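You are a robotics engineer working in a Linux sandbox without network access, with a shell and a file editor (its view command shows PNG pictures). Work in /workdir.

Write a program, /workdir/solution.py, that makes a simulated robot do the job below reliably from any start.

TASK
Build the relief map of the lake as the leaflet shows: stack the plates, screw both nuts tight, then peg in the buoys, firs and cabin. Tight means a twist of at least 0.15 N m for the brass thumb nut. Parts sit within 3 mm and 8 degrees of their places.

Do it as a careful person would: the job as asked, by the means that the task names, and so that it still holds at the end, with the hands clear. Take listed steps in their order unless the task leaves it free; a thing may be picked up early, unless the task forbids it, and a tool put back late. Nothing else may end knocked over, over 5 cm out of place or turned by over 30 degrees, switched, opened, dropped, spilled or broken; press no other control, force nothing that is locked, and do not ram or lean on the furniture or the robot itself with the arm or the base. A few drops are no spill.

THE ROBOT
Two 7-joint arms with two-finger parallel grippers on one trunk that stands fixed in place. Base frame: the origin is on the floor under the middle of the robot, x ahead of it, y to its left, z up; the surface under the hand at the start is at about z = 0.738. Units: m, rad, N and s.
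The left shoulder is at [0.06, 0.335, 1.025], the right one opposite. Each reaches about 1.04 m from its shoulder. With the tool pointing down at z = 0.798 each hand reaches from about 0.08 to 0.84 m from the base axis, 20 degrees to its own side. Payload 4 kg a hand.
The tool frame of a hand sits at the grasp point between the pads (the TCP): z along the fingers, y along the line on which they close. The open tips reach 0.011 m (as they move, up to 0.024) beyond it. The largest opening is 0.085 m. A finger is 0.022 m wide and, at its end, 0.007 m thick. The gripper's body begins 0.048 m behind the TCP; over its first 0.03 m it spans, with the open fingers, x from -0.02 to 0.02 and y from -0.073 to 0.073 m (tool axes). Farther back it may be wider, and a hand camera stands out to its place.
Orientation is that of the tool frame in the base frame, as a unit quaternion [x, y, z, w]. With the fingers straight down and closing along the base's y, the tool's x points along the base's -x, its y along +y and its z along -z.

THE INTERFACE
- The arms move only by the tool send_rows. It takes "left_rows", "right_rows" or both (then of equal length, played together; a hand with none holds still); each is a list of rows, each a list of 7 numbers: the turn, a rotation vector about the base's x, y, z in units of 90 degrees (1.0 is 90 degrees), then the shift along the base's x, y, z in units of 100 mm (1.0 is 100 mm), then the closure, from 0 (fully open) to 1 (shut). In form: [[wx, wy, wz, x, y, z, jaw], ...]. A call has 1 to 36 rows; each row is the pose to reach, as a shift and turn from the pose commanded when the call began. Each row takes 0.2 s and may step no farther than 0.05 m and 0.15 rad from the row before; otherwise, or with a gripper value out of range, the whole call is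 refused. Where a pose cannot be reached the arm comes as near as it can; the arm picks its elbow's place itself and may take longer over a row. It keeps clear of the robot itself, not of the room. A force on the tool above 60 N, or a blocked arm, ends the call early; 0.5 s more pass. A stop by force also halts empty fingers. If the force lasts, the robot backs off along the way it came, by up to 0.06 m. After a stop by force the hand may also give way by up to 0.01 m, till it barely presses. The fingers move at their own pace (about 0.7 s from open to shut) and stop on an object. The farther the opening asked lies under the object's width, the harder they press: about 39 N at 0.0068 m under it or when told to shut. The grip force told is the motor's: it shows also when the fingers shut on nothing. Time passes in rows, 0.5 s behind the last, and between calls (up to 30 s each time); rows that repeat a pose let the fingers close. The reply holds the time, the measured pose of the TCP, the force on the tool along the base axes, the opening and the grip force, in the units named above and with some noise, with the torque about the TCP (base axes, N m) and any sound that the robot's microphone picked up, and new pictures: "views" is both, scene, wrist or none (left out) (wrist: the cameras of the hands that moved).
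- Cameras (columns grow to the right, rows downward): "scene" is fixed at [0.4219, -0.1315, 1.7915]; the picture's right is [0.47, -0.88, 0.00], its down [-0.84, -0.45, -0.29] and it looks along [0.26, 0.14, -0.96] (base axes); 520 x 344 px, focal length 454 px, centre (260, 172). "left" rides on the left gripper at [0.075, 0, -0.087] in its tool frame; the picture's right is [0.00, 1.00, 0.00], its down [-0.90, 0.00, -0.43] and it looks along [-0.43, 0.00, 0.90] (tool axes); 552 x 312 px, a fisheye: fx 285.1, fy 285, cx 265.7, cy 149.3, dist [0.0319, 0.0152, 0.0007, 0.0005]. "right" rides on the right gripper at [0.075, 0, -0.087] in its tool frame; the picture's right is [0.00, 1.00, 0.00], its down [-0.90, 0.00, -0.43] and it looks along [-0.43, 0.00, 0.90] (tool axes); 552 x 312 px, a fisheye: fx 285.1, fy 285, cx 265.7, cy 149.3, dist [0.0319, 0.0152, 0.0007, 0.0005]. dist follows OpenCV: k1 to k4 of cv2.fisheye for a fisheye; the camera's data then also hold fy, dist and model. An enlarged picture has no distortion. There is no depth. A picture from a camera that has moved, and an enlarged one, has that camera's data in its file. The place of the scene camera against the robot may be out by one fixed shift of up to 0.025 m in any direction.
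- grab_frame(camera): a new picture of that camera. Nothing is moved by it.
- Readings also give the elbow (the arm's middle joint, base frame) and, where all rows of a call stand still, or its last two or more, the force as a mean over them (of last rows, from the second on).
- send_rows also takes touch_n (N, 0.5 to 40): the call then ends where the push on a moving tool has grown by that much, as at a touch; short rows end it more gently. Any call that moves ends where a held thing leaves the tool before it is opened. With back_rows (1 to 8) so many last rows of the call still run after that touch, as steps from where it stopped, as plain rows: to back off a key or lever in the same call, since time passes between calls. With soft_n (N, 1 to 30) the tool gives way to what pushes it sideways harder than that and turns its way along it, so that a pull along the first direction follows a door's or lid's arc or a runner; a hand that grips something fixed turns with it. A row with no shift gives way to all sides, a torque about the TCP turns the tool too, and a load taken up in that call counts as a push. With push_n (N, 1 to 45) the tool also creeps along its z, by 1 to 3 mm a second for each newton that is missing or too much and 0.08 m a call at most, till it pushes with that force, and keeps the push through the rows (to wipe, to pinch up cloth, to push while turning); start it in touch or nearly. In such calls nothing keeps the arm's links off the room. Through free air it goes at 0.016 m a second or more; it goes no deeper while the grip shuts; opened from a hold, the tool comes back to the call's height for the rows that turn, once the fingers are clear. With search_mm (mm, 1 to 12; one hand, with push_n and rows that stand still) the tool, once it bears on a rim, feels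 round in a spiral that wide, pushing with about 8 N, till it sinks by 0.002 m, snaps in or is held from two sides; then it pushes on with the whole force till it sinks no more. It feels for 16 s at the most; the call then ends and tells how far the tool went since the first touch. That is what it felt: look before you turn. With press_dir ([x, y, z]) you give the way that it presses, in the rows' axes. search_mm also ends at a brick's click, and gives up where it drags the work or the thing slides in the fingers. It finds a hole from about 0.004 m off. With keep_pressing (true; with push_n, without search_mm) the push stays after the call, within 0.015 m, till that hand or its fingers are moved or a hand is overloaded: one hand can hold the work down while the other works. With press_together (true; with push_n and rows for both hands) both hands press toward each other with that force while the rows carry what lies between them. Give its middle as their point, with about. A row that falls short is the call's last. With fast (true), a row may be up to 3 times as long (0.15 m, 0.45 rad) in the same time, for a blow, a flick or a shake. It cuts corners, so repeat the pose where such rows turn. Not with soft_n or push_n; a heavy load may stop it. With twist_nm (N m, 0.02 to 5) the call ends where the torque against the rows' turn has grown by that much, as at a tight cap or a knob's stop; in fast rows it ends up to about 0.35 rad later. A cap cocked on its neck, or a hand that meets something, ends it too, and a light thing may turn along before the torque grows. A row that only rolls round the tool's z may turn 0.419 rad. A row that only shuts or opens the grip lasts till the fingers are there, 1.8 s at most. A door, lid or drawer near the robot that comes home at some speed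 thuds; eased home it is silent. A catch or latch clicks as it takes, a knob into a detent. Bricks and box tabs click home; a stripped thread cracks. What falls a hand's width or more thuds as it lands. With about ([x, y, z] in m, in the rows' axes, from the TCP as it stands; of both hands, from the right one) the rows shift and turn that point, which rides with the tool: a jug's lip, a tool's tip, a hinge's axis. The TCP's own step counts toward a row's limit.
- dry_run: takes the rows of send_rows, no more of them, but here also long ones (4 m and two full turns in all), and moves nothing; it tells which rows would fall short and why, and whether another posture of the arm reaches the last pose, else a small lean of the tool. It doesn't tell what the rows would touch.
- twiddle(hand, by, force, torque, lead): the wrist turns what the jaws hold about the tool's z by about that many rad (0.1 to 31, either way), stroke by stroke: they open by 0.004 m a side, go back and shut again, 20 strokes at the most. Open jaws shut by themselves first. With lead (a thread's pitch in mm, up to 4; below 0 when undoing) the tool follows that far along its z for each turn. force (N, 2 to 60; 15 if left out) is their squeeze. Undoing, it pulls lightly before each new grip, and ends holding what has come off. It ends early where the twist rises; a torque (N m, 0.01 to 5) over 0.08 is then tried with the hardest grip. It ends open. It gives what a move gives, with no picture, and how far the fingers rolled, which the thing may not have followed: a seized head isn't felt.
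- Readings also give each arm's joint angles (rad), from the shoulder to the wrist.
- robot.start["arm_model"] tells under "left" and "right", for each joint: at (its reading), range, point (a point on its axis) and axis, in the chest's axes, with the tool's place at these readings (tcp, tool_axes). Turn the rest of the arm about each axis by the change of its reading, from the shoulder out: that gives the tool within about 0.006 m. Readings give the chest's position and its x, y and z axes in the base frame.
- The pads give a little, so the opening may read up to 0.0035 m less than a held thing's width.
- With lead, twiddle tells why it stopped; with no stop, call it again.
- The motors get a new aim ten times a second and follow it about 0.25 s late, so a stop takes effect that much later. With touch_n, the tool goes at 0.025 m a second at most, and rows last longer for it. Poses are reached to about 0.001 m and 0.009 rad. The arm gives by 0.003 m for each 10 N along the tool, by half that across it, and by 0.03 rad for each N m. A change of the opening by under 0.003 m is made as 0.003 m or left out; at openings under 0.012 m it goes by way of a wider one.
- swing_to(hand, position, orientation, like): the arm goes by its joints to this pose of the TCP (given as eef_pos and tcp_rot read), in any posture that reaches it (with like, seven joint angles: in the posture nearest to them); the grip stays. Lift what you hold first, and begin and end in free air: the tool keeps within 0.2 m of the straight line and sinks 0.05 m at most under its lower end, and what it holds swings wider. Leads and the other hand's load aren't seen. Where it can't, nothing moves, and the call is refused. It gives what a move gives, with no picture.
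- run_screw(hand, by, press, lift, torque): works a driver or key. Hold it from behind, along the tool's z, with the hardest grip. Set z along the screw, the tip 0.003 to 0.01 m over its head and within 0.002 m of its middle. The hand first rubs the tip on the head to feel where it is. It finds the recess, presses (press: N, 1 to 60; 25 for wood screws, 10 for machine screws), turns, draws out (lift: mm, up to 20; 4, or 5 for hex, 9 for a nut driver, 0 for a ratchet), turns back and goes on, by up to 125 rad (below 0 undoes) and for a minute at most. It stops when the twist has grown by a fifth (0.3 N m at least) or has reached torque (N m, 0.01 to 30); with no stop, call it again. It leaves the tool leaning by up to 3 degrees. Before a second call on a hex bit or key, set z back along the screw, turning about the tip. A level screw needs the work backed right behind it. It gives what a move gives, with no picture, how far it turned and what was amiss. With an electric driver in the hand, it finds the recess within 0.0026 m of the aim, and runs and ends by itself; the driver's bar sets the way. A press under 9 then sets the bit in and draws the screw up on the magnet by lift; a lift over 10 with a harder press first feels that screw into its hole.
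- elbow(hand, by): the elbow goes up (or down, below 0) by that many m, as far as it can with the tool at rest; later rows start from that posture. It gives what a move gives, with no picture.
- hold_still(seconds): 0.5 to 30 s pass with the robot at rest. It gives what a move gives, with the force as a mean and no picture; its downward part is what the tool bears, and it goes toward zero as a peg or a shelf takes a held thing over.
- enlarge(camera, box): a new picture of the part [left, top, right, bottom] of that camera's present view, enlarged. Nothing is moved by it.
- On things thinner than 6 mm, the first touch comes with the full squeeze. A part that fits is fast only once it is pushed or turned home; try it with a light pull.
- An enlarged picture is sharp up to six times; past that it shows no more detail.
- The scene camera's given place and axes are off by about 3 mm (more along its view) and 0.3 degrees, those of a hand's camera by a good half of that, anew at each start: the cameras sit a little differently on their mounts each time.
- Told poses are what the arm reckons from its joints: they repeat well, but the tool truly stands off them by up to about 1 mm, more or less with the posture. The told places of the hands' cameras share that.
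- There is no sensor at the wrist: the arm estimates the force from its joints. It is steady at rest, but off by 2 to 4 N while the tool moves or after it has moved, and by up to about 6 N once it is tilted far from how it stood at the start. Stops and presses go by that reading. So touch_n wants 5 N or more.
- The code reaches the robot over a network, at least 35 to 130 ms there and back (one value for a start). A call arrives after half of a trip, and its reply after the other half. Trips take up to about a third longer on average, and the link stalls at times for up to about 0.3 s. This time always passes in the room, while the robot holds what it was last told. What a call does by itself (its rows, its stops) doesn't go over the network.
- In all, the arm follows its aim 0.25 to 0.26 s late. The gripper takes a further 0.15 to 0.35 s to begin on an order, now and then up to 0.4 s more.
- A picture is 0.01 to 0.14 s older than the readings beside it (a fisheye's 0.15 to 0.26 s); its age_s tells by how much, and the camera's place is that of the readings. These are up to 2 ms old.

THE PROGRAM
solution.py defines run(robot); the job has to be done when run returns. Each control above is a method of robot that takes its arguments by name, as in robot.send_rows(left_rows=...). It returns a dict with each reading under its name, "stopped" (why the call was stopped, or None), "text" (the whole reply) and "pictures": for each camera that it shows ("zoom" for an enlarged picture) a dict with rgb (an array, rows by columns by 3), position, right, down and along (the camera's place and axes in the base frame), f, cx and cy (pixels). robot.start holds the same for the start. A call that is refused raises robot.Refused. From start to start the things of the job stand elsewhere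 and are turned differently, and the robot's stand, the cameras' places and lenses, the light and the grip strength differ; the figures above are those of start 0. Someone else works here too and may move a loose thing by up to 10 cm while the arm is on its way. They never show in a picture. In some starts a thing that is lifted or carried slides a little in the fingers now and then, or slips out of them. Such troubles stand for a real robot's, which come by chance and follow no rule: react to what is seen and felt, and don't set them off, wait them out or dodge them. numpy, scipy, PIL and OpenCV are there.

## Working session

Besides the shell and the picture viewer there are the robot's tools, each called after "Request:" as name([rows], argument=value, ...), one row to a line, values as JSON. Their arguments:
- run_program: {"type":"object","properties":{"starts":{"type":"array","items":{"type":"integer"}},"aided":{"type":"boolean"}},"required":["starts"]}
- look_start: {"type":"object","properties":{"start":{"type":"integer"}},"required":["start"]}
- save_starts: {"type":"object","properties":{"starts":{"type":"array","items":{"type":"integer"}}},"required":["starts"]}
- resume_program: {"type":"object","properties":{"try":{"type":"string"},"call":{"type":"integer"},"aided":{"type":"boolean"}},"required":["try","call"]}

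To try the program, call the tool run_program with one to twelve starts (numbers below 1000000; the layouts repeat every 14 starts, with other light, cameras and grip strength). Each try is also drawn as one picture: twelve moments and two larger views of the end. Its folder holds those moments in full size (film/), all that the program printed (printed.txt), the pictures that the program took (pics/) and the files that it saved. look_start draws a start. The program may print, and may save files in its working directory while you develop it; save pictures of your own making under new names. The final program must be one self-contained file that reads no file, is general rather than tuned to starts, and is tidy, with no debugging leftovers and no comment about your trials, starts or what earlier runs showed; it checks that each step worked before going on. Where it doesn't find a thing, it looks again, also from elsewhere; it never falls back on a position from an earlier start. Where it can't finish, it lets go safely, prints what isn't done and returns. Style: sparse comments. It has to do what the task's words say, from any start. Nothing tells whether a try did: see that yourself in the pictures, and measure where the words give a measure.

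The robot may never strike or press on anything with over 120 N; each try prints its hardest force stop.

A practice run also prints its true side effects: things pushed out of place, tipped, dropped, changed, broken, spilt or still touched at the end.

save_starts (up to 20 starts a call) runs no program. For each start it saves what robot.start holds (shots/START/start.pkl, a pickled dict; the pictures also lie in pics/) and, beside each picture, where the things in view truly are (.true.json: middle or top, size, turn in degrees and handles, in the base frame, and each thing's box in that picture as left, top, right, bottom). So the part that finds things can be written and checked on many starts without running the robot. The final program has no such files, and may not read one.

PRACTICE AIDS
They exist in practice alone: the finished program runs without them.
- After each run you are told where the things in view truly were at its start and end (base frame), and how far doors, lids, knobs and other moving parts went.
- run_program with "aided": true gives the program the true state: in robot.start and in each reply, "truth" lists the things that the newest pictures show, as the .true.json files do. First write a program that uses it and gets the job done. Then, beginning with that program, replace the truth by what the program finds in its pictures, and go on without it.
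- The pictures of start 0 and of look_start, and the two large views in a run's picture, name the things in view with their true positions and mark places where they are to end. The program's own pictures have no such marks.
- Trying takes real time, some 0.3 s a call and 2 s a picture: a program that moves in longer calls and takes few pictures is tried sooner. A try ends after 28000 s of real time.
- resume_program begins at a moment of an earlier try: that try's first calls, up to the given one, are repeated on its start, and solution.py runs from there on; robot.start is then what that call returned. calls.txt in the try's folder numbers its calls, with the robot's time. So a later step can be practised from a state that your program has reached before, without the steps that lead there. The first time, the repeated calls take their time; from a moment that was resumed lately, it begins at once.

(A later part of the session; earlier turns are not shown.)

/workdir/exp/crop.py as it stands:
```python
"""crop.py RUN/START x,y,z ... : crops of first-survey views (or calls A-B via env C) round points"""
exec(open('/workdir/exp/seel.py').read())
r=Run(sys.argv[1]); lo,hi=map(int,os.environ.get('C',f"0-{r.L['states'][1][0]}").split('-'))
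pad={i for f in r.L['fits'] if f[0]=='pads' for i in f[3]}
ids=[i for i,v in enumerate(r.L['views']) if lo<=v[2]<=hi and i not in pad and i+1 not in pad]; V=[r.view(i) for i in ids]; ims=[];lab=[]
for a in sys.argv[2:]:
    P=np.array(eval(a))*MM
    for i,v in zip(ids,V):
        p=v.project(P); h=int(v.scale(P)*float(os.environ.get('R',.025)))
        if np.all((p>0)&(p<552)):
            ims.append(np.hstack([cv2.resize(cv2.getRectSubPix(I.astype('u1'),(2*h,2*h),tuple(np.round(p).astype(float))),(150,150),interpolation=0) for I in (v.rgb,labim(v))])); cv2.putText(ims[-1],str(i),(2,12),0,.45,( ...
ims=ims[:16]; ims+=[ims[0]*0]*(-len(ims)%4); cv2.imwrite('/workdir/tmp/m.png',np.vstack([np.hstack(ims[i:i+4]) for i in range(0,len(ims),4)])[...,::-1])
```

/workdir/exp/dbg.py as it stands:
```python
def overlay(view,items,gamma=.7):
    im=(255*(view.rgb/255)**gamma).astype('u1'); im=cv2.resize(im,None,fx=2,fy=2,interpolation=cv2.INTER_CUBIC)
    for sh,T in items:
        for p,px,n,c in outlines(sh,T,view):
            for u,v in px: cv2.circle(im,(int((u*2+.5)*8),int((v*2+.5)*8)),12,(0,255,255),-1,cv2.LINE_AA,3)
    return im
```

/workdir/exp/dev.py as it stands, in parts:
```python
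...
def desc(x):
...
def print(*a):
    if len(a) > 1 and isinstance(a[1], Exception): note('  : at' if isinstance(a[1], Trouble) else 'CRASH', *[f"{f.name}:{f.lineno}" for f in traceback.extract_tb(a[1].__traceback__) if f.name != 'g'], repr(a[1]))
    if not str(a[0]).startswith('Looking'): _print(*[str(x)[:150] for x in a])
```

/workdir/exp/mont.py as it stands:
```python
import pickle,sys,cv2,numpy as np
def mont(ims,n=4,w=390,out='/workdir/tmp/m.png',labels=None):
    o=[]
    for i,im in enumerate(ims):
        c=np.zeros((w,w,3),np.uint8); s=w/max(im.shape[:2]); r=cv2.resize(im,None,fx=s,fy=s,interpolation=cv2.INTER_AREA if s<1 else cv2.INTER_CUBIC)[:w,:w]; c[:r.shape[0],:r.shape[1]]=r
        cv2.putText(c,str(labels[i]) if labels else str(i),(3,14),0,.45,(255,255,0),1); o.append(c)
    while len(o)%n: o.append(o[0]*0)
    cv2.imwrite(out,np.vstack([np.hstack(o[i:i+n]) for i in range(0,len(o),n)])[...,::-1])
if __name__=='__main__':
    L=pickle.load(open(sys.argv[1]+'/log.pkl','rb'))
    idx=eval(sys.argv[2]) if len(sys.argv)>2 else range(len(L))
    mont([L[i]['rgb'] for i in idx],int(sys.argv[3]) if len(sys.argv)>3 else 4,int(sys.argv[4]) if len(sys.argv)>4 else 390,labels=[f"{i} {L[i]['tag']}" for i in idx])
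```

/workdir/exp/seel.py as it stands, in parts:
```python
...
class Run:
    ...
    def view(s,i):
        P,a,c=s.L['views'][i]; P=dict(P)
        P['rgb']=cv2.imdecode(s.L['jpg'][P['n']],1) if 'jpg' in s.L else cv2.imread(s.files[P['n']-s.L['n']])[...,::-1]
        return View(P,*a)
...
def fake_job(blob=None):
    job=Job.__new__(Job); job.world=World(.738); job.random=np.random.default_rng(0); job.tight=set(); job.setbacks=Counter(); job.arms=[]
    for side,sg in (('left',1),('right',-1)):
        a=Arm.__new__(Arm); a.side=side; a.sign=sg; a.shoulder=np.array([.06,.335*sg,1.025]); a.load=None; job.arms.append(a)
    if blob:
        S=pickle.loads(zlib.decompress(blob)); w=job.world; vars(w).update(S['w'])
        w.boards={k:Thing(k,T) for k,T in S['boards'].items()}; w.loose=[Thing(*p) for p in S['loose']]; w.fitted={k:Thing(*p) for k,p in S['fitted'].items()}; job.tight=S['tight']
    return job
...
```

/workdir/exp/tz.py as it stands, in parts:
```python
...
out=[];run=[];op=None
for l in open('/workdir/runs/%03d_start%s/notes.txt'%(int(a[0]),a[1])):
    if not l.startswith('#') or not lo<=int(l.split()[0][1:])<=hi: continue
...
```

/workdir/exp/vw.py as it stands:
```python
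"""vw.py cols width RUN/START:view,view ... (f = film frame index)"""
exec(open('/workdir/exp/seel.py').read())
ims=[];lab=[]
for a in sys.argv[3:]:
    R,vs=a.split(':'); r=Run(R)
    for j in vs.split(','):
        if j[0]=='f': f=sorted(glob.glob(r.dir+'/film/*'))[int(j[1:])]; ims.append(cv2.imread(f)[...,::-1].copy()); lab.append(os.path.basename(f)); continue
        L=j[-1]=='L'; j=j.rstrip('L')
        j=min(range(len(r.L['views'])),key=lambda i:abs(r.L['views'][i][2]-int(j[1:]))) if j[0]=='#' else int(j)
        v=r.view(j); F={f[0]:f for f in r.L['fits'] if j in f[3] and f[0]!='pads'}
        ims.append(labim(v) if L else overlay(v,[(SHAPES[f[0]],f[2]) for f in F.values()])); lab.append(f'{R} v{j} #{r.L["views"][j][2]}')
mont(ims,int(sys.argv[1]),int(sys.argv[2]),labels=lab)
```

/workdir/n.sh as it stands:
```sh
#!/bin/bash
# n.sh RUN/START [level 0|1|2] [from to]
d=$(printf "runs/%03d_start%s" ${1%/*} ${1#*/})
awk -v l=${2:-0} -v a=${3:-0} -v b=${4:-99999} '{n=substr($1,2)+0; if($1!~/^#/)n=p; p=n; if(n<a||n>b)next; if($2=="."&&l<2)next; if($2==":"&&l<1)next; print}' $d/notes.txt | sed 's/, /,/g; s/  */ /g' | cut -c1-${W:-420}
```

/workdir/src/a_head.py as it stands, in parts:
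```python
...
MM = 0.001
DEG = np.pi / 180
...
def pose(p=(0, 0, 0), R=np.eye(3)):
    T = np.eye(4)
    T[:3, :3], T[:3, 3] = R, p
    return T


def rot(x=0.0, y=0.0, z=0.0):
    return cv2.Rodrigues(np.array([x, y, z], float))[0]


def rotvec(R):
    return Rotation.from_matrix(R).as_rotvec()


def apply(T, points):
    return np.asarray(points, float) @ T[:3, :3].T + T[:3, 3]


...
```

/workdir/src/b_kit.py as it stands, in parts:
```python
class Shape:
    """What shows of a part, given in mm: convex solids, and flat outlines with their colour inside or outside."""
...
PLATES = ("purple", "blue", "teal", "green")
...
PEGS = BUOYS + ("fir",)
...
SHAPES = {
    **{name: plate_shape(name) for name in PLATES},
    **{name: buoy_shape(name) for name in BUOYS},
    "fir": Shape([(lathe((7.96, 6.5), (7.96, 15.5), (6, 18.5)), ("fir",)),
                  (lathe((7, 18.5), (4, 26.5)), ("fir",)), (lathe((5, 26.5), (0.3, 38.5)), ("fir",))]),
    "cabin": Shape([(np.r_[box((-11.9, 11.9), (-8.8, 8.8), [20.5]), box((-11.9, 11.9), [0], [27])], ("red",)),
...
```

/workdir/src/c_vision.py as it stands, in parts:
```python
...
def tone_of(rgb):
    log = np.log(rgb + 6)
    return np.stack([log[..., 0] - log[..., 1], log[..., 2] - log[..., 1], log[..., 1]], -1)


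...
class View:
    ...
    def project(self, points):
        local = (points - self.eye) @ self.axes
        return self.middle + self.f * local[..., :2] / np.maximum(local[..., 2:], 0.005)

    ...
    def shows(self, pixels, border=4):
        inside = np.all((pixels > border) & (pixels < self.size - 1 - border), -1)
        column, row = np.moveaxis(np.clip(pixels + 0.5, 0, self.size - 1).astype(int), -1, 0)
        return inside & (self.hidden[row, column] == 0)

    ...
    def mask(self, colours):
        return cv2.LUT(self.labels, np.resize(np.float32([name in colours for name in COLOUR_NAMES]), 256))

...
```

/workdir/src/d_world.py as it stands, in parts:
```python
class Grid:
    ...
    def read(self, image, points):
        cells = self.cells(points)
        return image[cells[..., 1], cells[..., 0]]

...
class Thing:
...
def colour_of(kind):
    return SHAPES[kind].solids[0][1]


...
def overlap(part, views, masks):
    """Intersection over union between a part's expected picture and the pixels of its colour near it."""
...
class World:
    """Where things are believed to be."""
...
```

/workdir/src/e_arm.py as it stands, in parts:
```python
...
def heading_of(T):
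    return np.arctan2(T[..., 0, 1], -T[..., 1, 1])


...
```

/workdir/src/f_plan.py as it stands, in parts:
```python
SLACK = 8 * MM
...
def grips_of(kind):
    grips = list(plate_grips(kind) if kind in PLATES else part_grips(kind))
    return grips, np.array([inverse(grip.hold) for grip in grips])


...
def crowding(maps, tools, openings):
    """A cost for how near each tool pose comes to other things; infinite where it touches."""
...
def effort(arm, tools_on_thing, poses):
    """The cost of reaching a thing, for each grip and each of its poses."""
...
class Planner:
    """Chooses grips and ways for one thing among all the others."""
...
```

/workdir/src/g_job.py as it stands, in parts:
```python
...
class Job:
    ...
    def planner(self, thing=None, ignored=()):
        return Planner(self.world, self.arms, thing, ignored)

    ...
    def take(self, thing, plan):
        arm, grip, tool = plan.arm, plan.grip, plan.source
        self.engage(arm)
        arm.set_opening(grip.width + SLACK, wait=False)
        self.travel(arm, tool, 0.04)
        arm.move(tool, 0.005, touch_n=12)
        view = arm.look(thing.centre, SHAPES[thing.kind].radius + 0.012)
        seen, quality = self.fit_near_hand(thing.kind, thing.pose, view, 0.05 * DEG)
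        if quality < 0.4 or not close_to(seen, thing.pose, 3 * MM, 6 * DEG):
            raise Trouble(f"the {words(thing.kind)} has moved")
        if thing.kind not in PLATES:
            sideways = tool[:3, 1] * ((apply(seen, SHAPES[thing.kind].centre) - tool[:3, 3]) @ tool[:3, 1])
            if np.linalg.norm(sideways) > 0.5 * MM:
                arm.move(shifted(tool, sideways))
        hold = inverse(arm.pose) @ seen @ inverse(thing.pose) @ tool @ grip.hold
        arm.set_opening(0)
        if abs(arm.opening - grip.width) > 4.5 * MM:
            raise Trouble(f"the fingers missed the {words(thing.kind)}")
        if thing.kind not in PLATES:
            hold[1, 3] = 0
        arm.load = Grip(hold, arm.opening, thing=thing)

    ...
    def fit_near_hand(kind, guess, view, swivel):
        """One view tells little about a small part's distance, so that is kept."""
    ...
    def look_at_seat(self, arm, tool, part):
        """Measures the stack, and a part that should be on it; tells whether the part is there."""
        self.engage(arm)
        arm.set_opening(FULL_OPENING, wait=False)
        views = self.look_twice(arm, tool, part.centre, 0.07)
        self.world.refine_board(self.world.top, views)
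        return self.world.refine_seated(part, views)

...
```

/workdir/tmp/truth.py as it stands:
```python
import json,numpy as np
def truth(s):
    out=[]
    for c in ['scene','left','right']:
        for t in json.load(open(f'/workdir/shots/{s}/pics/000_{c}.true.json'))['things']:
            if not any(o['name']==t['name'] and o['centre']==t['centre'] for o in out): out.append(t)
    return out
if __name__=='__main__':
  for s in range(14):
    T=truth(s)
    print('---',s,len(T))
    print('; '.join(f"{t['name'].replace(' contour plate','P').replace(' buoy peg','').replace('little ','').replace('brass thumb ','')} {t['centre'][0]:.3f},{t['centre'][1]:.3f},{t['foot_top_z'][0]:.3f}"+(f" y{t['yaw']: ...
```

```bash
cd /workdir && cat > exp/ins.py <<'EOF'
"""ins.py RUN/START... : each carry with press results (ALL=1: also first-time successes)"""
import sys,re,os
for a in sys.argv[1:]:
    r,s=a.split('/'); cur=[]
    def flush():
        if cur and (os.environ.get('ALL') or sum(x.startswith('P') for x in cur)>(2 if re.search('purple@|blue@|teal@|green@',cur[0]) else 1)): print(s,' '.join(cur)[:int(os.environ.get('W',420))])
    for l in open('/workdir/runs/%03d_start%s/notes.txt'%(int(r),s)):
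        l=l.replace(', ',','); w=l.split()
        if len(w)<2: continue
        if w[1]=='TAKE': flush(); cur=[re.sub(r'\[[-\d,]*\]|TAKE | c[\d.]+| w\d+','',l.strip())]
        elif w[1]=='press': cur.append(f'P{float(w[5])*1000:.1f}')
        elif 'fit_near_hand' in l or 'refine_seated' in l:
            d=eval(w[8][1:]); rr=eval(w[9][1:])
            if max(map(abs,d))>.35 or max(map(abs,rr))>1.5 or float(w[7][1:])<.6 or 'seated' in l: cur.append(('S' if 'seated' in l else '')+w[7]+w[8]+(w[9] if max(map(abs,rr))>1 else ''))
            else: cur.append('.')
    flush()
EOF
python3 exp/ins.py 19/29 19/35 19/41; python3 exp/ins.py 19/36 | head -4; W=250 ./n.sh 19/36 0 1471 1760 | grep -v -e refine_part -e press -e RECOVER | sed 's/purple@.*leaflet@[^ ]*//' | head -30
```

```text
29 #3248 white@ [left g0.8 h-30 l5 -> purple  h32 l5] . q0.95d[-0.8,-0.5,0.2]r[-0.7,1.2,-0.0] . P3.8 q0.52d[0.4,-0.2,-0.3] q0.59d[0.1,0.0,-0.0] q0.63d[-1.0,-0.1,0.4] P0.2 q0.44d[0.2,0.3,-0.3] Sq0.50d[-0.6,-0.0,0.2]
29 #3279 red@ [left g0.5 h-14 l25 -> blue  h-73 l25] . q1.00d[-0.1,0.5,0.1] . P5.0 . q0.95d[-0.1,0.4,0.0] . P4.7 q1.00d[0.2,-0.7,-0.0]r[-1.3,-0.4,0.0] q1.00d[-0.2,0.6,0.0]r[1.2,0.4,-0.0] q0.97d[0.2,-0.6,-0.0]r[-1.1,-0.3,0.0] P5.6 . . q1.00d[-0.2,0.6,-0.0]r[1.8,0.6,-0.0] P-0.1 . Sq1.00d[-0.2,0.7,-0.1]
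29 #3418 red@ [left g0.6 h-30 l10 -> teal  h-28 l10] . q0.80d[-0.8,0.0,0.3] . P3.3 . . . P3.2 . . . P4.1 q0.89d[0.4,-0.1,-0.1] q0.92d[-0.4,0.2,0.0] . P0.1 . Sq0.99d[-0.0,0.2,-0.1]
29 #3508 fir@ [left g0.7 h-30 l20 -> green  h17 l20] . q0.92d[-0.7,-0.2,0.2] . P4.2 . . . P0.0 . Sq1.00d[0.1,0.3,0.0]
29 #3540 fir@ [left g1.1 h-45 l15 -> green  h-13 l15] . . . P5.7 . . . P-0.1 q0.63d[-0.4,0.1,0.1] Sq1.00d[0.5,-0.2,0.2]
29 #3597 cabin@ [left g0.2 h-45 l0 -> green  h-13 l0] . q0.73d[-1.8,0.6,0.8]r[0.7,2.8,0.1] . P3.3 . . . P3.0 . q0.67d[0.9,-0.1,-0.1]r[-0.5,-2.1,0.1] . P2.9 . . . P0.1 . Sq0.91d[-0.9,0.2,-1.3]r[0.3,1.4,-0.7]
35 #100 red@ [right g0.2 h15 l-0 -> rack  h32 l0] . . . P4.4 . . . P-0.2 .
35 #1234 fir@ [left g0.7 h-45 l30 -> green  h4 l30] . . . P-0.5 q0.35d[-0.7,0.3,0.1] P0.5
35 #1309 fir@ [left g1.4 h1 l35 -> green  h-11 l35] . . . P1.1 q0.20d[1.3,0.3,-0.0] P0.8
35 #1356 fir@ [left g1.0 h-15 l35 -> green  h-11 l35] q1.00d[-0.4,0.1,0.0] . . P0.0 q0.39d[0.0,0.0,-0.0] P1.3
35 #1404 fir@ [left g1.0 h-15 l35 -> green  h-11 l35] q1.00d[-0.4,-0.0,0.0] . . P0.1 q0.27d[1.5,-0.2,-0.1] P0.9
35 #1452 fir@ [left g1.0 h-14 l35 -> green  h-11 l35] . q1.00d[-0.4,0.1,0.0] . P0.7 q0.00d[0.0,0.0,0.0] P1.0
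35 #1500 fir@ [left g1.0 h-15 l35 -> green  h-10 l35] . . . P0.3 q0.00d[0.0,0.0,0.0] P1.1
35 #1548 fir@ [left g1.0 h-59 l35 -> green  h-10 l35] . . . P-0.0 q0.37d[-0.1,0.0,0.0] P0.4
41 #697 white@ [right g0.7 h30 l20 -> purple  h31 l20] . . q0.68d[0.4,0.6,-0.2] P3.5 . . . P3.4 . q0.76d[-0.3,-0.4,0.0] q0.59d[0.2,0.3,-0.1] P5.0 q0.92d[-0.4,-0.8,0.2] . . P-0.3 q0.67d[-0.0,0.4,-0.1] Sq1.00d[-0.2,-0.1,-0.3]
41 #741 red@ [left g0.6 h-31 l10 -> blue  h-59 l10] . . . P4.5 . . q0.92d[-0.3,0.5,0.1] P4.6 . . . P5.5 . . . P0.3 . Sq1.00d[-0.1,0.3,-0.7]
41 #785 yellow@ [left g1.2 h-29 l15 -> blue  h16 l15] . q0.66d[-0.3,-0.4,0.2] . P1.5 . q0.81d[-0.6,-0.2,0.1]r[-0.4,1.2,-0.0] q0.77d[-0.4,-0.0,0.0] P1.6 . . . P2.5 . . . P0.1 . Sq1.00d[0.0,0.0,-0.6]
36 #150 teal@ [left g0.2 h29 l-0 -> base  h88 l-0] q0.95d[0.1,0.5,-0.1] q0.96d[0.4,-1.5,-4.6]r[-1.5,2.7,-0.3] . P0.4 q0.96d[0.1,-0.4,0.8]r[-1.3,-1.0,-0.2] . . P0.6 q0.96d[0.1,-0.2,1.0]r[-1.5,-1.1,-0.2] . . P0.5 q0.96d[0.3,-0.5,2.1]r[-3.4,-2.6,-0.1] . . P3.8 P-0.1 q0.94d[0.3,-0.1,3.4]r[1.0,-2.7,-0.1] . . P1.6 P0.7 q0.95d[-0.0,-0.0,-0.3]r[1.7,0.6,-0.1] q0.94d[-0.1,-0.1,-0.5] . P9.4 q0.95d[0.0,0.1,1.2]r[0.1,-1.1,0.1] . . P
36 #1220 red@ [left g0.5 h-29 l10 -> blue  h-63 l10] . q0.89d[-0.2,0.5,0.0]r[1.2,0.7,0.0] . P5.1 . . . P0.2 . Sq1.00d[0.4,-0.1,-0.4]
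36 #1328 yellow@ [left g1.0 h-15 l15 -> teal  h-3 l15] . q0.97d[-0.5,0.1,0.1] q0.90d[-0.5,-0.0,0.1] P4.2 . . . P4.8 q0.89d[0.6,0.0,-0.1]r[0.0,-1.2,-0.0] . . P4.9 q0.91d[-0.4,0.1,0.0]r[0.1,1.1,0.0] . . P-0.5 . Sq0.98d[-0.1,0.1,-1.2]
36 #1517 white@ [right g2.4 h16 l-0 -> teal  h12 l-0] . q0.98d[-0.8,-0.2,0.2]r[-0.3,1.2,-0.0] . P4.7 . . . P-0.0 . Sq1.00d[0.3,-0.2,0.1]
#1513 survey = () 15s
#1513 world 0.7472  white@[694,-22,779]
#1513 PEG (white,teal,(54.0000,-26.5000))
#1513 plan white@[694,-22,779] () = [right c2.3 g1.4 w12 h15 l0 -> teal [690,-23] h12 l-0] 2s
#1517 TAKE white@[693,-22,777] [right c3.3 g2.4 w12 h16 l-0 -> teal [690,-23] h12 l-0]
#1586 survey = () 12s
#1586 world 0.7472  white@[694,-22,778]
#1586 PEG (white,teal,(54.0000,-26.5000))
#1586 plan white@[694,-22,778] () = [right c3.3 g2.4 w12 h15 l0 -> teal [690,-23] h12 l-0] 2s
#1586 plan white@[694,-22,778] () () = [right c3.3 g2.4 w12 h15 l0 -> teal [690,-23] h12 l-0] 2s
#1590 TAKE white@[693,-22,778] [right c3.3 g2.4 w12 h15 l-0 -> teal [690,-23] h12 l-0]
#1653 survey = () 14s
#1653 world 0.7472  white@[694,-22,779]
#1653 PEG (white,teal,(54.0000,-26.5000))
#1653 plan white@[694,-22,779] () = [right c2.3 g1.4 w12 h15 l0 -> teal [690,-23] h12 l-0] 2s
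#1657 TAKE white@[693,-22,778] [right c3.0 g2.3 w12 h-0 l5 -> teal [691,-22] h-3 l5]
#1720 survey = () 12s
#1720 world 0.7472  white@[692,-22,777]
#1720 PEG (white,teal,(54.0000,-26.5000))
#1720 plan white@[692,-22,777] () = 10s
#1720 plan white@[692,-22,777] () () = 10s
#1720 TROUBLE there is no way to grip the white buoy
```

```bash
cd /workdir && cat > tmp/a.py <<'EOF'
exec(open('/workdir/exp/seel.py').read())
import re
rows=[]
for s in (29,30,35,36,41):
    r=Run(f'19/{s}'); F=r.L['fits']; ev=[]
    for l in open(r.dir+'/notes.txt'):
        w=l.split()
        if len(w)<2: continue
        if w[1]=='TAKE': ev.append(dict(n=w[0],kind=w[2].split('@')[0],f=[],p=[],l=l,b=[],end=[]))
        elif ev and 'fit_near_hand' in l: ev[-1]['f'].append(int(w[3]))
        elif ev and 'fit_board' in l and not ev[-1]['p']: ev[-1]['b'].append(int(w[3]))
        elif ev and w[1]=='press': ev[-1]['p'].append(float(w[5]))
    for e in ev:
        if e['kind'] in PLATES+('nut',) or 'table' in e['l'] or 'tilt' in e['l'] or len(e['f'])<3: continue
        tool=lambda i:r.L['views'][F[i][3][0]][1][0]
        H=[inverse(tool(i))@F[i][2] for i in e['f']]; G=inverse(tool(e['f'][1]))@F[e['f'][1]][1]; c=SHAPES[e['kind']].centre
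        T=tool(e['f'][2]); hx=rot(z=heading_of(T))[:,0]; ax=T[:3,:3].T@hx
        d=lambda A:((apply(A,c)-apply(G,c))@ax/MM,(A[:3,3]-G[:3,3])@ax/MM)
        n=next((i for i,p in enumerate(e['p']) if p<.0015),9)
        i0=e['f'][0]; t0=(F[i0][2]-F[i0][1])[:3,3]@rot(z=heading_of(tool(i0)))[:,0]/MM
        rows.append((s,e['kind'],n,t0,*d(H[1]),*d(H[2]),*d(H[-1])))
for k in PEGS+('cabin',):
  for ok in (0,1):
    A=np.array([x[3:] for x in rows if x[1]==k and (x[2]>0)==ok])
    if len(A): print(k,'fail' if ok else 'ok',len(A),A.mean(0).round(2),A.std(0).round(2))
EOF
python3 tmp/a.py; C=1473-1513 python3 exp/crop.py 19/36 694,-22,797
```

```text
white ok 14 [-0.13 -0.03 -0.4   0.03 -0.43 -0.   -0.6 ] [0.13 0.18 0.3  0.35 0.39 0.28 0.26]
white fail 6 [-0.1  -0.08 -0.52  0.07 -0.35  0.08 -1.21] [0.1  0.25 0.31 0.43 0.55 0.31 0.76]
red ok 7 [ 0.01 -0.05 -0.43 -0.1  -0.55 -0.07 -0.45] [0.17 0.38 0.26 0.41 0.33 0.38 0.27]
red fail 5 [-0.12 -0.16 -0.41 -0.17 -0.45 -0.32 -1.2 ] [0.17 0.29 0.24 0.29 0.26 0.35 0.83]
yellow ok 8 [-0.08  0.02 -0.31 -0.02 -0.45  0.01 -0.45] [0.13 0.15 0.28 0.13 0.29 0.2  0.39]
yellow fail 2 [-0.05 -0.38 -0.48 -0.46 -0.77 -0.58 -1.38] [0.19 0.07 0.04 0.02 0.25 0.06 0.13]
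fir ok 16 [-0.01 -0.1  -0.18 -0.11 -0.17  0.02 -0.11] [0.23 0.21 0.28 0.21 0.31 0.53 0.67]
fir fail 2 [ 0.11 -0.39 -0.52 -0.4  -0.53 -0.65 -0.95] [0.09 0.12 0.17 0.13 0.19 0.08 0.01]
cabin ok 1 [-0.15 -0.01  0.07 -0.    0.03  0.01  0.11] [0. 0. 0. 0. 0. 0. 0.]
cabin fail 1 [-0.25 -1.12 -1.97 -1.08 -1.92 -0.86 -1.  ] [0. 0. 0. 0. 0. 0. 0.]
```

View /workdir/tmp/m.png

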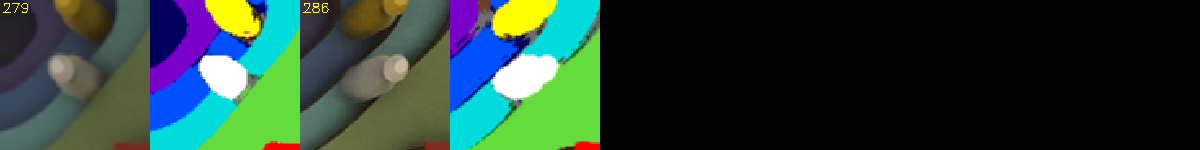

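```bash
cd /workdir && cat > tmp/a.py <<'EOF'
exec(open('/workdir/exp/seel.py').read())
r=Run('19/36'); job=fake_job(r.L['states'][23][1]); w=job.world
ids=[i for i,v in enumerate(r.L['views']) if 1473<=v[2]<=1513]; V=[r.view(i) for i in ids]; print(len(V))
for pl,p in w.fitted.items():
    print(desc(p),[round(overlap(p,W,[np.uint8(v.mask(colour_of(p.kind))) for v in W]),2) for W in (V[:12],V)],[i for i,v in enumerate(V) if v.shows(v.project(p.centre))])
mont([v.rgb.astype('u1') for v in V[:12]],6,220)
EOF
python3 tmp/a.py
```

```text
24
nut@[671, 118, 791] [np.float64(0.63), np.float64(0.74)] [7, 19]
nut@[773, -57, 791] [np.float64(0.66), np.float64(0.68)] [2, 14, 21]
white@[732, 45, 762] [np.float64(0.66), np.float64(0.65)] [7, 9, 12, 14, 19, 21]
red@[719, 70, 769] [np.float64(0.83), np.float64(0.82)] [7, 9, 12, 14, 19, 21]
yellow@[714, -23, 770] [np.float64(0.66), np.float64(0.71)] [2, 12, 14, 19, 21]
white@[693, -22, 777] [0.0, np.float64(0.73)] [12, 19]
red@[754, -4, 777] [np.float64(0.81), np.float64(0.79)] [2, 9, 12, 14, 19, 21]
yellow@[763, 65, 778] [np.float64(0.83), np.float64(0.79)] [9, 14, 21]
fir@[779, -25, 786] [np.float64(0.84), np.float64(0.86)] [2, 14, 21]
fir@[783, 116, 786] [np.float64(0.92), np.float64(0.91)] [9, 14, 21]
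fir@[702, 122, 786] [np.float64(0.92), np.float64(0.92)] [7, 19]
cabin@[663, -48, 785] [np.float64(0.81), np.float64(0.82)] [0, 12, 19]
```

View /workdir/tmp/m.png

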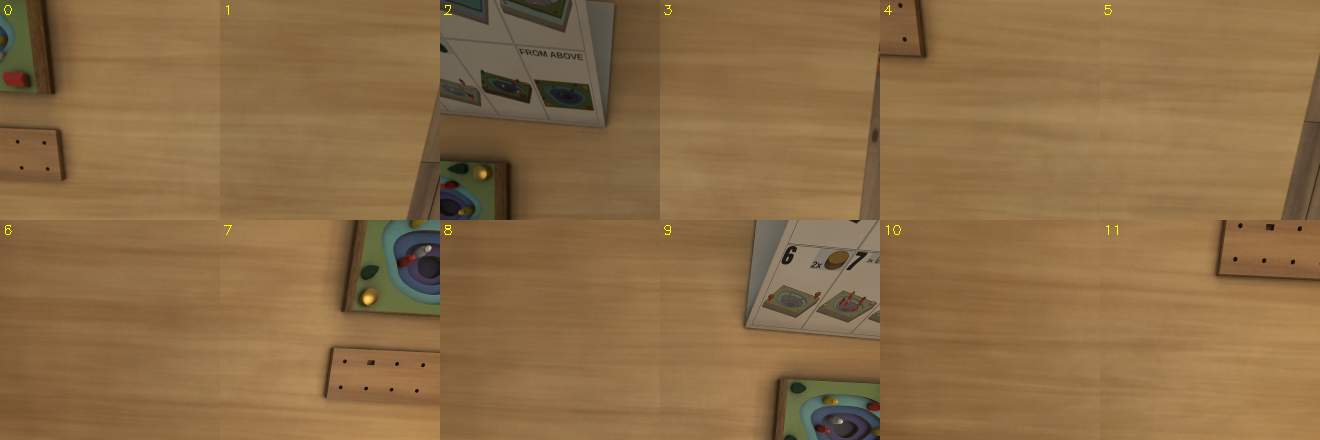

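```bash
cd /workdir && ./n.sh 19/29 1 3594 3612 | grep fit | cut -c1-100; python3 exp/vw.py 4 330 19/29:#3595,#3601,#3608,#3608L 19/36:#1450,#1460,#1460L,#1470; cat > tmp/a.py <<'EOF'
exec(open('/workdir/exp/seel.py').read())
r=Run('19/35')
for i,col in ((212,275),(242,275)):
    v=r.view(i); t=tone_of(cv2.blur(v.rgb,(9,5)))-v.balance
    print(i,' '.join(f"{y}:{t[y,col,0]:.2f},{t[y,col,1]:.2f},{t[y,col,2]:.1f}" for y in range(150,400,16)))
EOF
python3 tmp/a.py
```

```text
#3597 : fit 229 refine_part cabin [281,282] q0.95 d[-0.3,0.3,-1.1] r[-0.0,-0.0,-0.3]
#3601 : fit 230 fit_near_hand cabin [283] q0.74 d[-0.3,0.1,0.2] r[0.0,-0.0,-0.0]
#3608 : fit 231 fit_near_hand cabin [286] q0.73 d[-1.8,0.6,0.8] r[0.7,2.8,0.1]
#3608 : fit 232 fit_board green [284,285] q1.00 d[-0.0,-0.4,-0.2] r[0.0,-0.0,-0.0]
#3611 : fit 233 fit_near_hand cabin [287] q0.69 d[0.1,0.0,-0.0] r[0.1,-0.1,0.1]
212 150:0.22,-0.40,4.4 166:-0.06,-0.43,4.0 182:-0.06,-0.40,3.9 198:-0.20,-0.35,3.5 214:-0.13,-0.40,3.5 230:-0.15,-0.42,3.4 246:-0.19,-0.40,3.6 262:-0.21,-0.41,3.6 278:-0.24,-0.43,3.6 294:-0.18,-0.32,3.5 310:-0.02,-0.43,3.1 326:-0.06,-0.46,3.1 342:-0.05,-0.49,4.0 358:-0.07,-0.47,4.0 374:-0.07,-0.49,4.1 390:-0.06,-0.50,4.1
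242 150:0.11,-0.21,3.9 166:-0.02,-0.50,4.1 182:-0.03,-0.49,4.0 198:-0.03,-0.51,3.8 214:-0.06,-0.31,3.4 230:-0.13,-0.36,3.5 246:-0.18,-0.38,3.6 262:-0.19,-0.39,3.6 278:-0.18,-0.34,3.7 294:-0.13,-0.47,2.9 310:-0.13,-0.44,3.0 326:-0.16,-0.37,3.3 342:-0.19,-0.39,3.5 358:-0.07,-0.43,4.0 374:-0.06,-0.45,4.0 390:-0.06,-0.44,4.1
```

View /workdir/tmp/m.png

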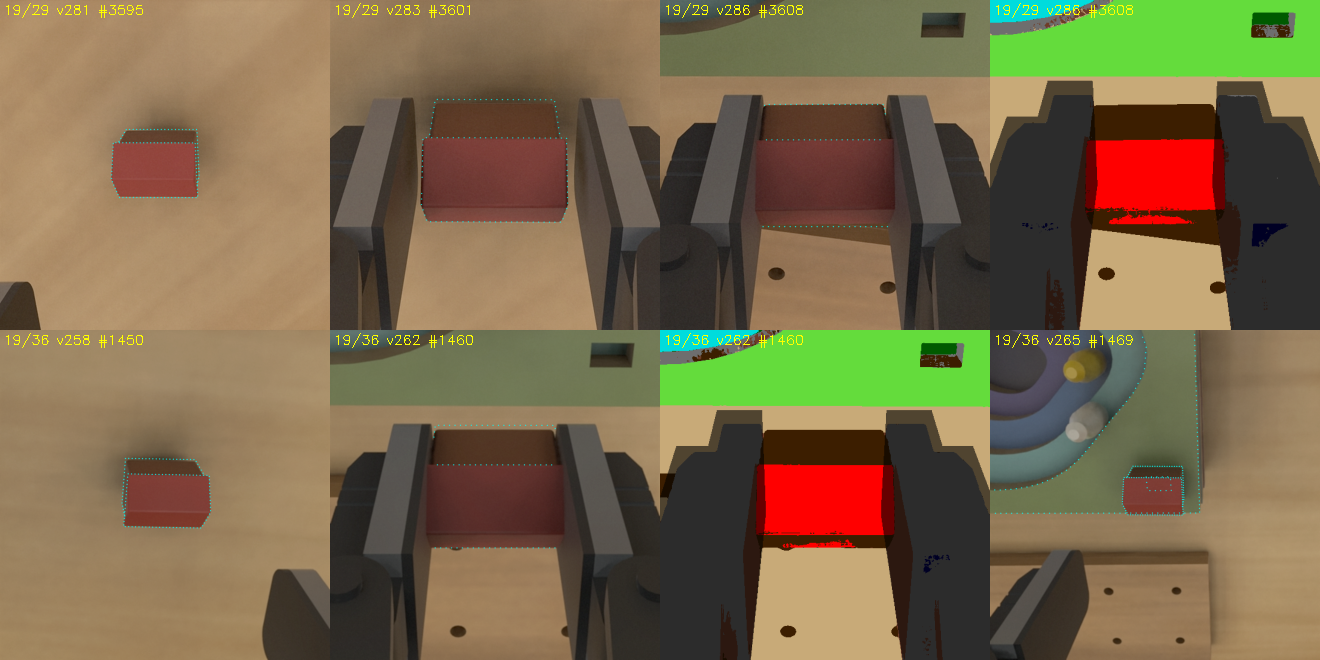

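```bash
cd /workdir && cat > tmp/a.py <<'EOF'
exec(open('/workdir/exp/seel.py').read())
import re
S={}
for s in (29,30,35,36,41):
    r=Run(f'19/{s}'); F=r.L['fits']; ev=[]
    for l in open(r.dir+'/notes.txt'):
        w=l.split()
        if len(w)<2: continue
        if w[1]=='TAKE': ev.append(dict(kind=w[2].split('@')[0],f=[],l=l))
        elif ev and 'fit_near_hand' in l: ev[-1]['f'].append(int(w[3]))
    for e in ev:
        if e['kind'] in PLATES+('nut',) or 'tilt' in e['l'] or len(e['f'])<2: continue
        f=F[e['f'][1]]; S.setdefault(e['kind'],[]).append((f[1],r.view(f[3][0])))
for k,L in S.items():
    orig=SHAPES[k]; out=[]
    for z0 in (6.5,7.5,8.5,9.5):
        sol=[]
        for p,c in orig.solids:
            p=p/MM; p[abs(p[:,2]-6.5)<.01,2]=z0; sol.append((p,c))
        SHAPES[k]=Shape(sol); A=[]
        for g,v in L[:14]:
            T,q=Job.fit_near_hand(k,g,v,3*DEG); A.append((rotvec(T[:3,:3]@g[:3,:3].T)@v.tool[:3,1]/DEG,(T-g)[:3,3]@rot(z=heading_of(v.tool))[:,0]/MM,q))
        out.append(f'{z0}: {np.mean(A,0).round(2)} sd{np.std(A,0)[0]:.1f}')
    print(k,len(L),*out)
EOF
python3 tmp/a.py; ./n.sh 19/29 0 | grep "TAKE.*tilt" | cut -c1-120; python3 exp/vw.py 3 420 19/29:$(./n.sh 19/29 0 | grep "TAKE.*tilt" | awk '{printf "%s#%d",(NR>1?",":""),substr($1,2)+4}')
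```

```text
cabin 5 6.5: [-1.27 -1.04  0.72] sd1.4 7.5: [-1.06 -0.95  0.86] sd0.2 8.5: [ 0.45 -0.32  0.8 ] sd0.7 9.5: [ 0.5  -0.3   0.67] sd2.2
white 20 6.5: [-1.11 -0.46  0.94] sd0.5 7.5: [-0.06  0.07  0.91] sd0.3 8.5: [1.29 0.73 0.93] sd0.6 9.5: [2.8  1.48 0.91] sd1.0
yellow 10 6.5: [-0.82 -0.35  0.86] sd0.7 7.5: [-0.09  0.02  0.86] sd0.4 8.5: [0.77 0.44 0.84] sd0.4 9.5: [1.69 0.9  0.85] sd0.7
red 12 6.5: [-0.94 -0.43  0.95] sd0.8 7.5: [0.02 0.03 0.91] sd0.5 8.5: [1.06 0.55 0.94] sd0.8 9.5: [1.67 0.86 0.88] sd1.2
fir 18 6.5: [-0.1  -0.19  0.98] sd0.6 7.5: [0.37 0.02 0.96] sd0.6 8.5: [0.85 0.27 0.93] sd1.1 9.5: [0.76 0.26 0.88] sd1.4
#3348 TAKE white@[568,224,739]tilt90 [left c3.3 g1.7 w12 h-104 l60 -> rack [520,126] h-22 l-30]
#3396 TAKE red@[537,381,740]tilt91 [left c3.3 g1.7 w12 h93 l61 -> rack [520,126] h-22 l-30]
#3461 TAKE yellow@[648,316,741]tilt90 [left c2.8 g1.7 w12 h-5 l60 -> rack [520,126] h-22 l-30]
```

View /workdir/tmp/m.png

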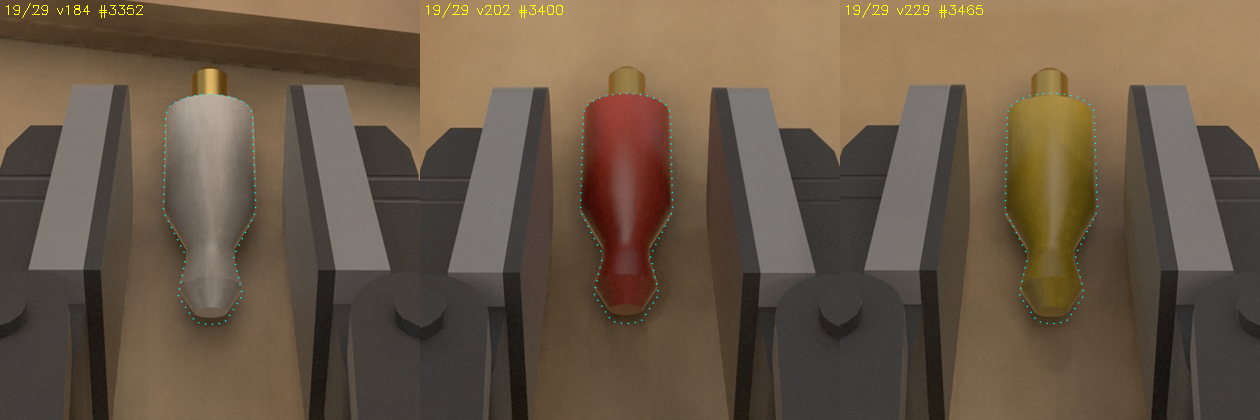

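```bash
cd /workdir && cat > tmp/a.py <<'EOF'
import sys; sys.path.insert(0,'tmp')
from truth import *
D={}
for s in range(14):
    for t in truth(s):
        if not t['tilt']: D.setdefault(t['name'].split()[-1],[]).append([t['foot_top_z'][1]-t['foot_top_z'][0],*t.get('size',[0,0,0])])
for k,v in D.items(): print(k,len(v),(np.mean(v,0)*1000).round(2))
exec(open('/workdir/exp/seel.py').read())
r=Run('19/31'); job=fake_job(r.L['states'][-1][1]); w=job.world; p=w.boards['purple']; print(desc(p))
g,tl=grips_of('purple'); P=job.planner(p); a=job.arms[0]; c=effort(a,tl,p.pose[None])[:,0]
print(len(g),sorted({round(x.width/MM) for x in g}),[(round(x.width/MM),round(float(y),1)) for x,y in zip(g,c) if y<99])
for k in PLATES:
    g,tl=grips_of(k); T=Thing(k,pose((.4,0,w.table))); P=Planner(World(w.table),job.arms,T)
    ok=[np.isfinite(crowding(P.round_source,(T.pose@t)[None],[x.width+SLACK]))[0] for x,t in zip(g,tl)]
    print(k,sorted({(round(x.width/MM),int(round(t[0,3]/MM/10)*10),int(round(t[1,3]/MM/10)*10),round(float(x.cost),1)) for x,t,o in zip(g,tl,ok) if o and t[2,2]<-.999 and x.cost<9})[::2])
EOF
python3 tmp/a.py | cut -c1-600;  W=900 python3 exp/ins.py 19/36 | head -1;  ALL=1 W=330 python3 exp/ins.py 19/30 19/29 | grep -E "purple@|blue@|teal@|green@"; ./n.sh 19/30 2 120 128 | grep -v -e TEXT -e ": at"| cut -c1-150
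```

```text
plate 56 [  8. 200. 140.   8.]
peg 78 [34.13 12.   12.   34.  ]
fir 39 [38.15 16.   16.   38.  ]
cabin 13 [27. 24. 18. 27.]
nut 28 [14. 21. 21. 14.]
board 1 [ 14. 208.  82.  14.]
purple@[867, 370, 737]
252 [52, 53, 54, 64, 65, 66] []
purple [(52, 10, -40, 0.1), (53, 10, -40, 1.3), (54, 10, -40, 1.5), (64, 10, 40, 0.2), (64, 10, 40, 0.7), (65, 10, 40, 1.0)]
blue [(40, 10, -50, 0.1), (41, 10, -50, 0.6), (41, 10, -50, 1.1), (41, 10, -50, 1.3), (41, 10, -50, 1.8), (50, 0, 40, 0.5), (50, 0, 40, 0.8), (50, 0, 40, 1.1), (50, 0, 50, 0.3), (50, 0, 50, 0.8), (51, -10, 40, 1.0), (51, -10, 40, 1.3), (51, -10, 40, 1.8), (51, 10, 40, 1.1), (51, 10, 40, 1.6), (52, 10, 40, 2.0), (60, 70, 0, 5.6), (61, 70, 0, 5.8), (71, -60, 0, 4.9), (72, -60, 0, 5.8)]
teal [(27, 10, -60, 0.2), (27, 10, -60, 0.6), (27, 10, -60, 0.8), (28, 0, -60, 1.0), (28, 0, -60, 1.5), (28, 10, -60, 0.7), (28, 10, -60, 1.7), (37, -20, 50, 1.2), (37, -10, 50, 0.2), (37, -10, 50, 0.5), (37, -10, 50, 0.7), (37, -10, 50, 1.0), (37, 0, 50, 0.3), (37, 0, 50, 0.7), (37, 0, 50, 1.0), (38, -20, 50, 1.1), (38, -20, 50, 1.6), (38, 0, 50, 0.8), (38, 0, 50, 1.3), (38, 10, 50, 1.5), (39, -30, 50, 2.4), (39, -20, 50, 1.7), (39, -20, 50, 2.2), (39, 10, 50, 1.4), (39, 10, 50, 1.9), (41, 80, 0, 5.3), (48, -80, 10, 4.6), (49, -80, 10, 5.4)]
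green [(13, 0, -60, 0.5), (13, 10, -60, 0.2), (13, 10, -60, 0.7), (14, 0, -60, 0.8), (14, 0, -60, 1.3), (14, 10, -60, 0.8), (14, 10, -60, 1.8), (15, 0, -60, 2.0), (15, 20, -60, 2.2), (19, -20, 60, 0.4), (19, -20, 60, 0.6), (19, -20, 60, 0.8), (19, -20, 60, 1.0), (19, -20, 60, 1.3), (19, -10, 60, 0.2), (19, -10, 60, 0.4), (19, -10, 60, 0.7), (19, -10, 60, 0.9), (19, 0, 60, 1.0), (20, -30, 60, 1.1), (20, -30, 60, 1.4), (20, -30, 60, 1.6), (20, -30, 60, 2.0), (20, 0, 60, 0.7), (20, 0, 60, 1.0), (20, 0, 60, 1.2), (20, 0, 60, 1.5), (21, -40, 60, 2.4), (21, -30, 60, 2.2), (21, 10, 60, 1.4), (21, 10,
36 #150 teal@ [left g0.2 h29 l-0 -> base  h88 l-0] q0.95d[0.1,0.5,-0.1] q0.96d[0.4,-1.5,-4.6]r[-1.5,2.7,-0.3] . P0.4 q0.96d[0.1,-0.4,0.8]r[-1.3,-1.0,-0.2] . . P0.6 q0.96d[0.1,-0.2,1.0]r[-1.5,-1.1,-0.2] . . P0.5 q0.96d[0.3,-0.5,2.1]r[-3.4,-2.6,-0.1] . . P3.8 P-0.1 q0.94d[0.3,-0.1,3.4]r[1.0,-2.7,-0.1] . . P1.6 P0.7 q0.95d[-0.0,-0.0,-0.3]r[1.7,0.6,-0.1] q0.94d[-0.1,-0.1,-0.5] . P9.4 q0.95d[0.0,0.1,1.2]r[0.1,-1.1,0.1] . . P9.4 q0.93d[0.0,0.1,1.6]r[0.6,-1.3,0.0] . . P5.0 P5.8 P3.5 q0.33d[0.1,1.7,0.7]r[0.5,1.7,1.3] P12.8
30 #68 purple@ [left g0.1 h-93 l-0 -> base  h-90 l-0] . q0.98d[-0.8,0.1,0.4] q0.98d[0.3,0.3,-0.4] P0.1 . P0.5
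30 #118 blue@ [left g0.1 h-62 l-0 -> base  h-89 l0] q1.00d[0.4,-0.0,-0.4]
30 #153 blue@ [left g0.7 h-91 l14 -> base  h-89 l5] . q0.97d[0.3,-2.4,-0.5]r[-0.0,0.2,-1.8] . P0.1 . P0.1
30 #179 teal@ [left g0.3 h-111 l-5 -> base  h-89 l-5] q0.95d[-0.8,0.4,-0.1]
30 #253 teal@ [left g0.2 h-90 l3 -> base  h-89 l0] . q0.94d[0.1,-0.7,-0.2] . P0.6 q0.94d[-0.0,0.1,0.3]r[2.1,0.3,-0.0] . . P0.1 . P0.5
30 #307 green@ [right g1.5 h88 l-5 -> table  h90 l-5] . q0.89d[0.2,3.4,-1.8]r[0.1,0.6,3.0] P1.1
30 #326 green@ [left g0.2 h-90 l0 -> base  h-89 l0] q0.93d[0.5,0.2,-0.3] q0.86d[-0.5,-0.9,0.4] . P-0.0 . P0.1
29 #30 purple@ [left g0.1 h-94 l-0 -> base  h-92 l-0] . . q0.94d[0.3,0.2,-0.6] P-0.4 . P0.1
29 #74 blue@ [left g0.7 h17 l-5 -> base  h-92 l-5] . q0.98d[-0.2,-2.6,0.4]r[0.1,0.2,-1.4] . P-0.4 . P-0.1
29 #122 teal@ [left g0.7 h-102 l-5 -> base  h-92 l-5] . q0.92d[0.3,-2.5,-0.2]r[0.1,0.2,-2.0] . P-0.1 . P0.4
29 #171 green@ [right g0.6 h101 l10 -> base  h88 l10] . q0.91d[0.1,-0.9,-0.9] . P0.2 . P0.3
#120 . l rows8 t 245.4 [518.3,-174.6,814.3] F [1.1,0.8,-0.8] T [-0.02,0.13,-0.05] w 48.1 0.0 
#121 . l rows19 {'touch_n': 12} t 249.7 [518.3,-174.6,754.6] F [2.1,0.8,0.0] T [-0.15,0.3,0.16] w 48.1 0.0 
#122 : fit 40 fit_near_hand blue [50] q1.00 d[0.4,-0.0,-0.4] r[0.1,-0.2,0.0]
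#123 . l rows2 t 251.4 [518.5,-174.5,754.8] F [2.6,0.8,0.0] T [-0.11,0.31,0.13] w 40.3 32.7 
#124 . l rows10 t 254.0 [518.5,-174.4,823.0] F [1.8,-0.2,-4.9] T [0.06,0.36,-0.22] w 40.3 33.0 
#125 . l rows14 t 257.3 [647.6,98.7,826.8] F [1.1,-0.7,-3.2] T [0.16,0.21,-0.11] w 40.3 32.4 
#127 . l rows8 t 259.3 [707.6,99.4,826.9] F [-0.4,0.0,-1.4] T [0.09,-0.04,-0.05] w 0.0 24.1 stopped in row 8 (left hand): the held thing left the tool
#127 TROUBLE the left hand did not arrive: stopped in row 8 (left hand): the held thing left the tool; the commanded pose is now the measured one
#127 RECOVER
#128 . l rows2 t 260.6 [707.5,99.5,826.8] F [-0.4,0.1,-1.5] T [0.08,-0.02,-0.06] w 6.1 0.1 
```

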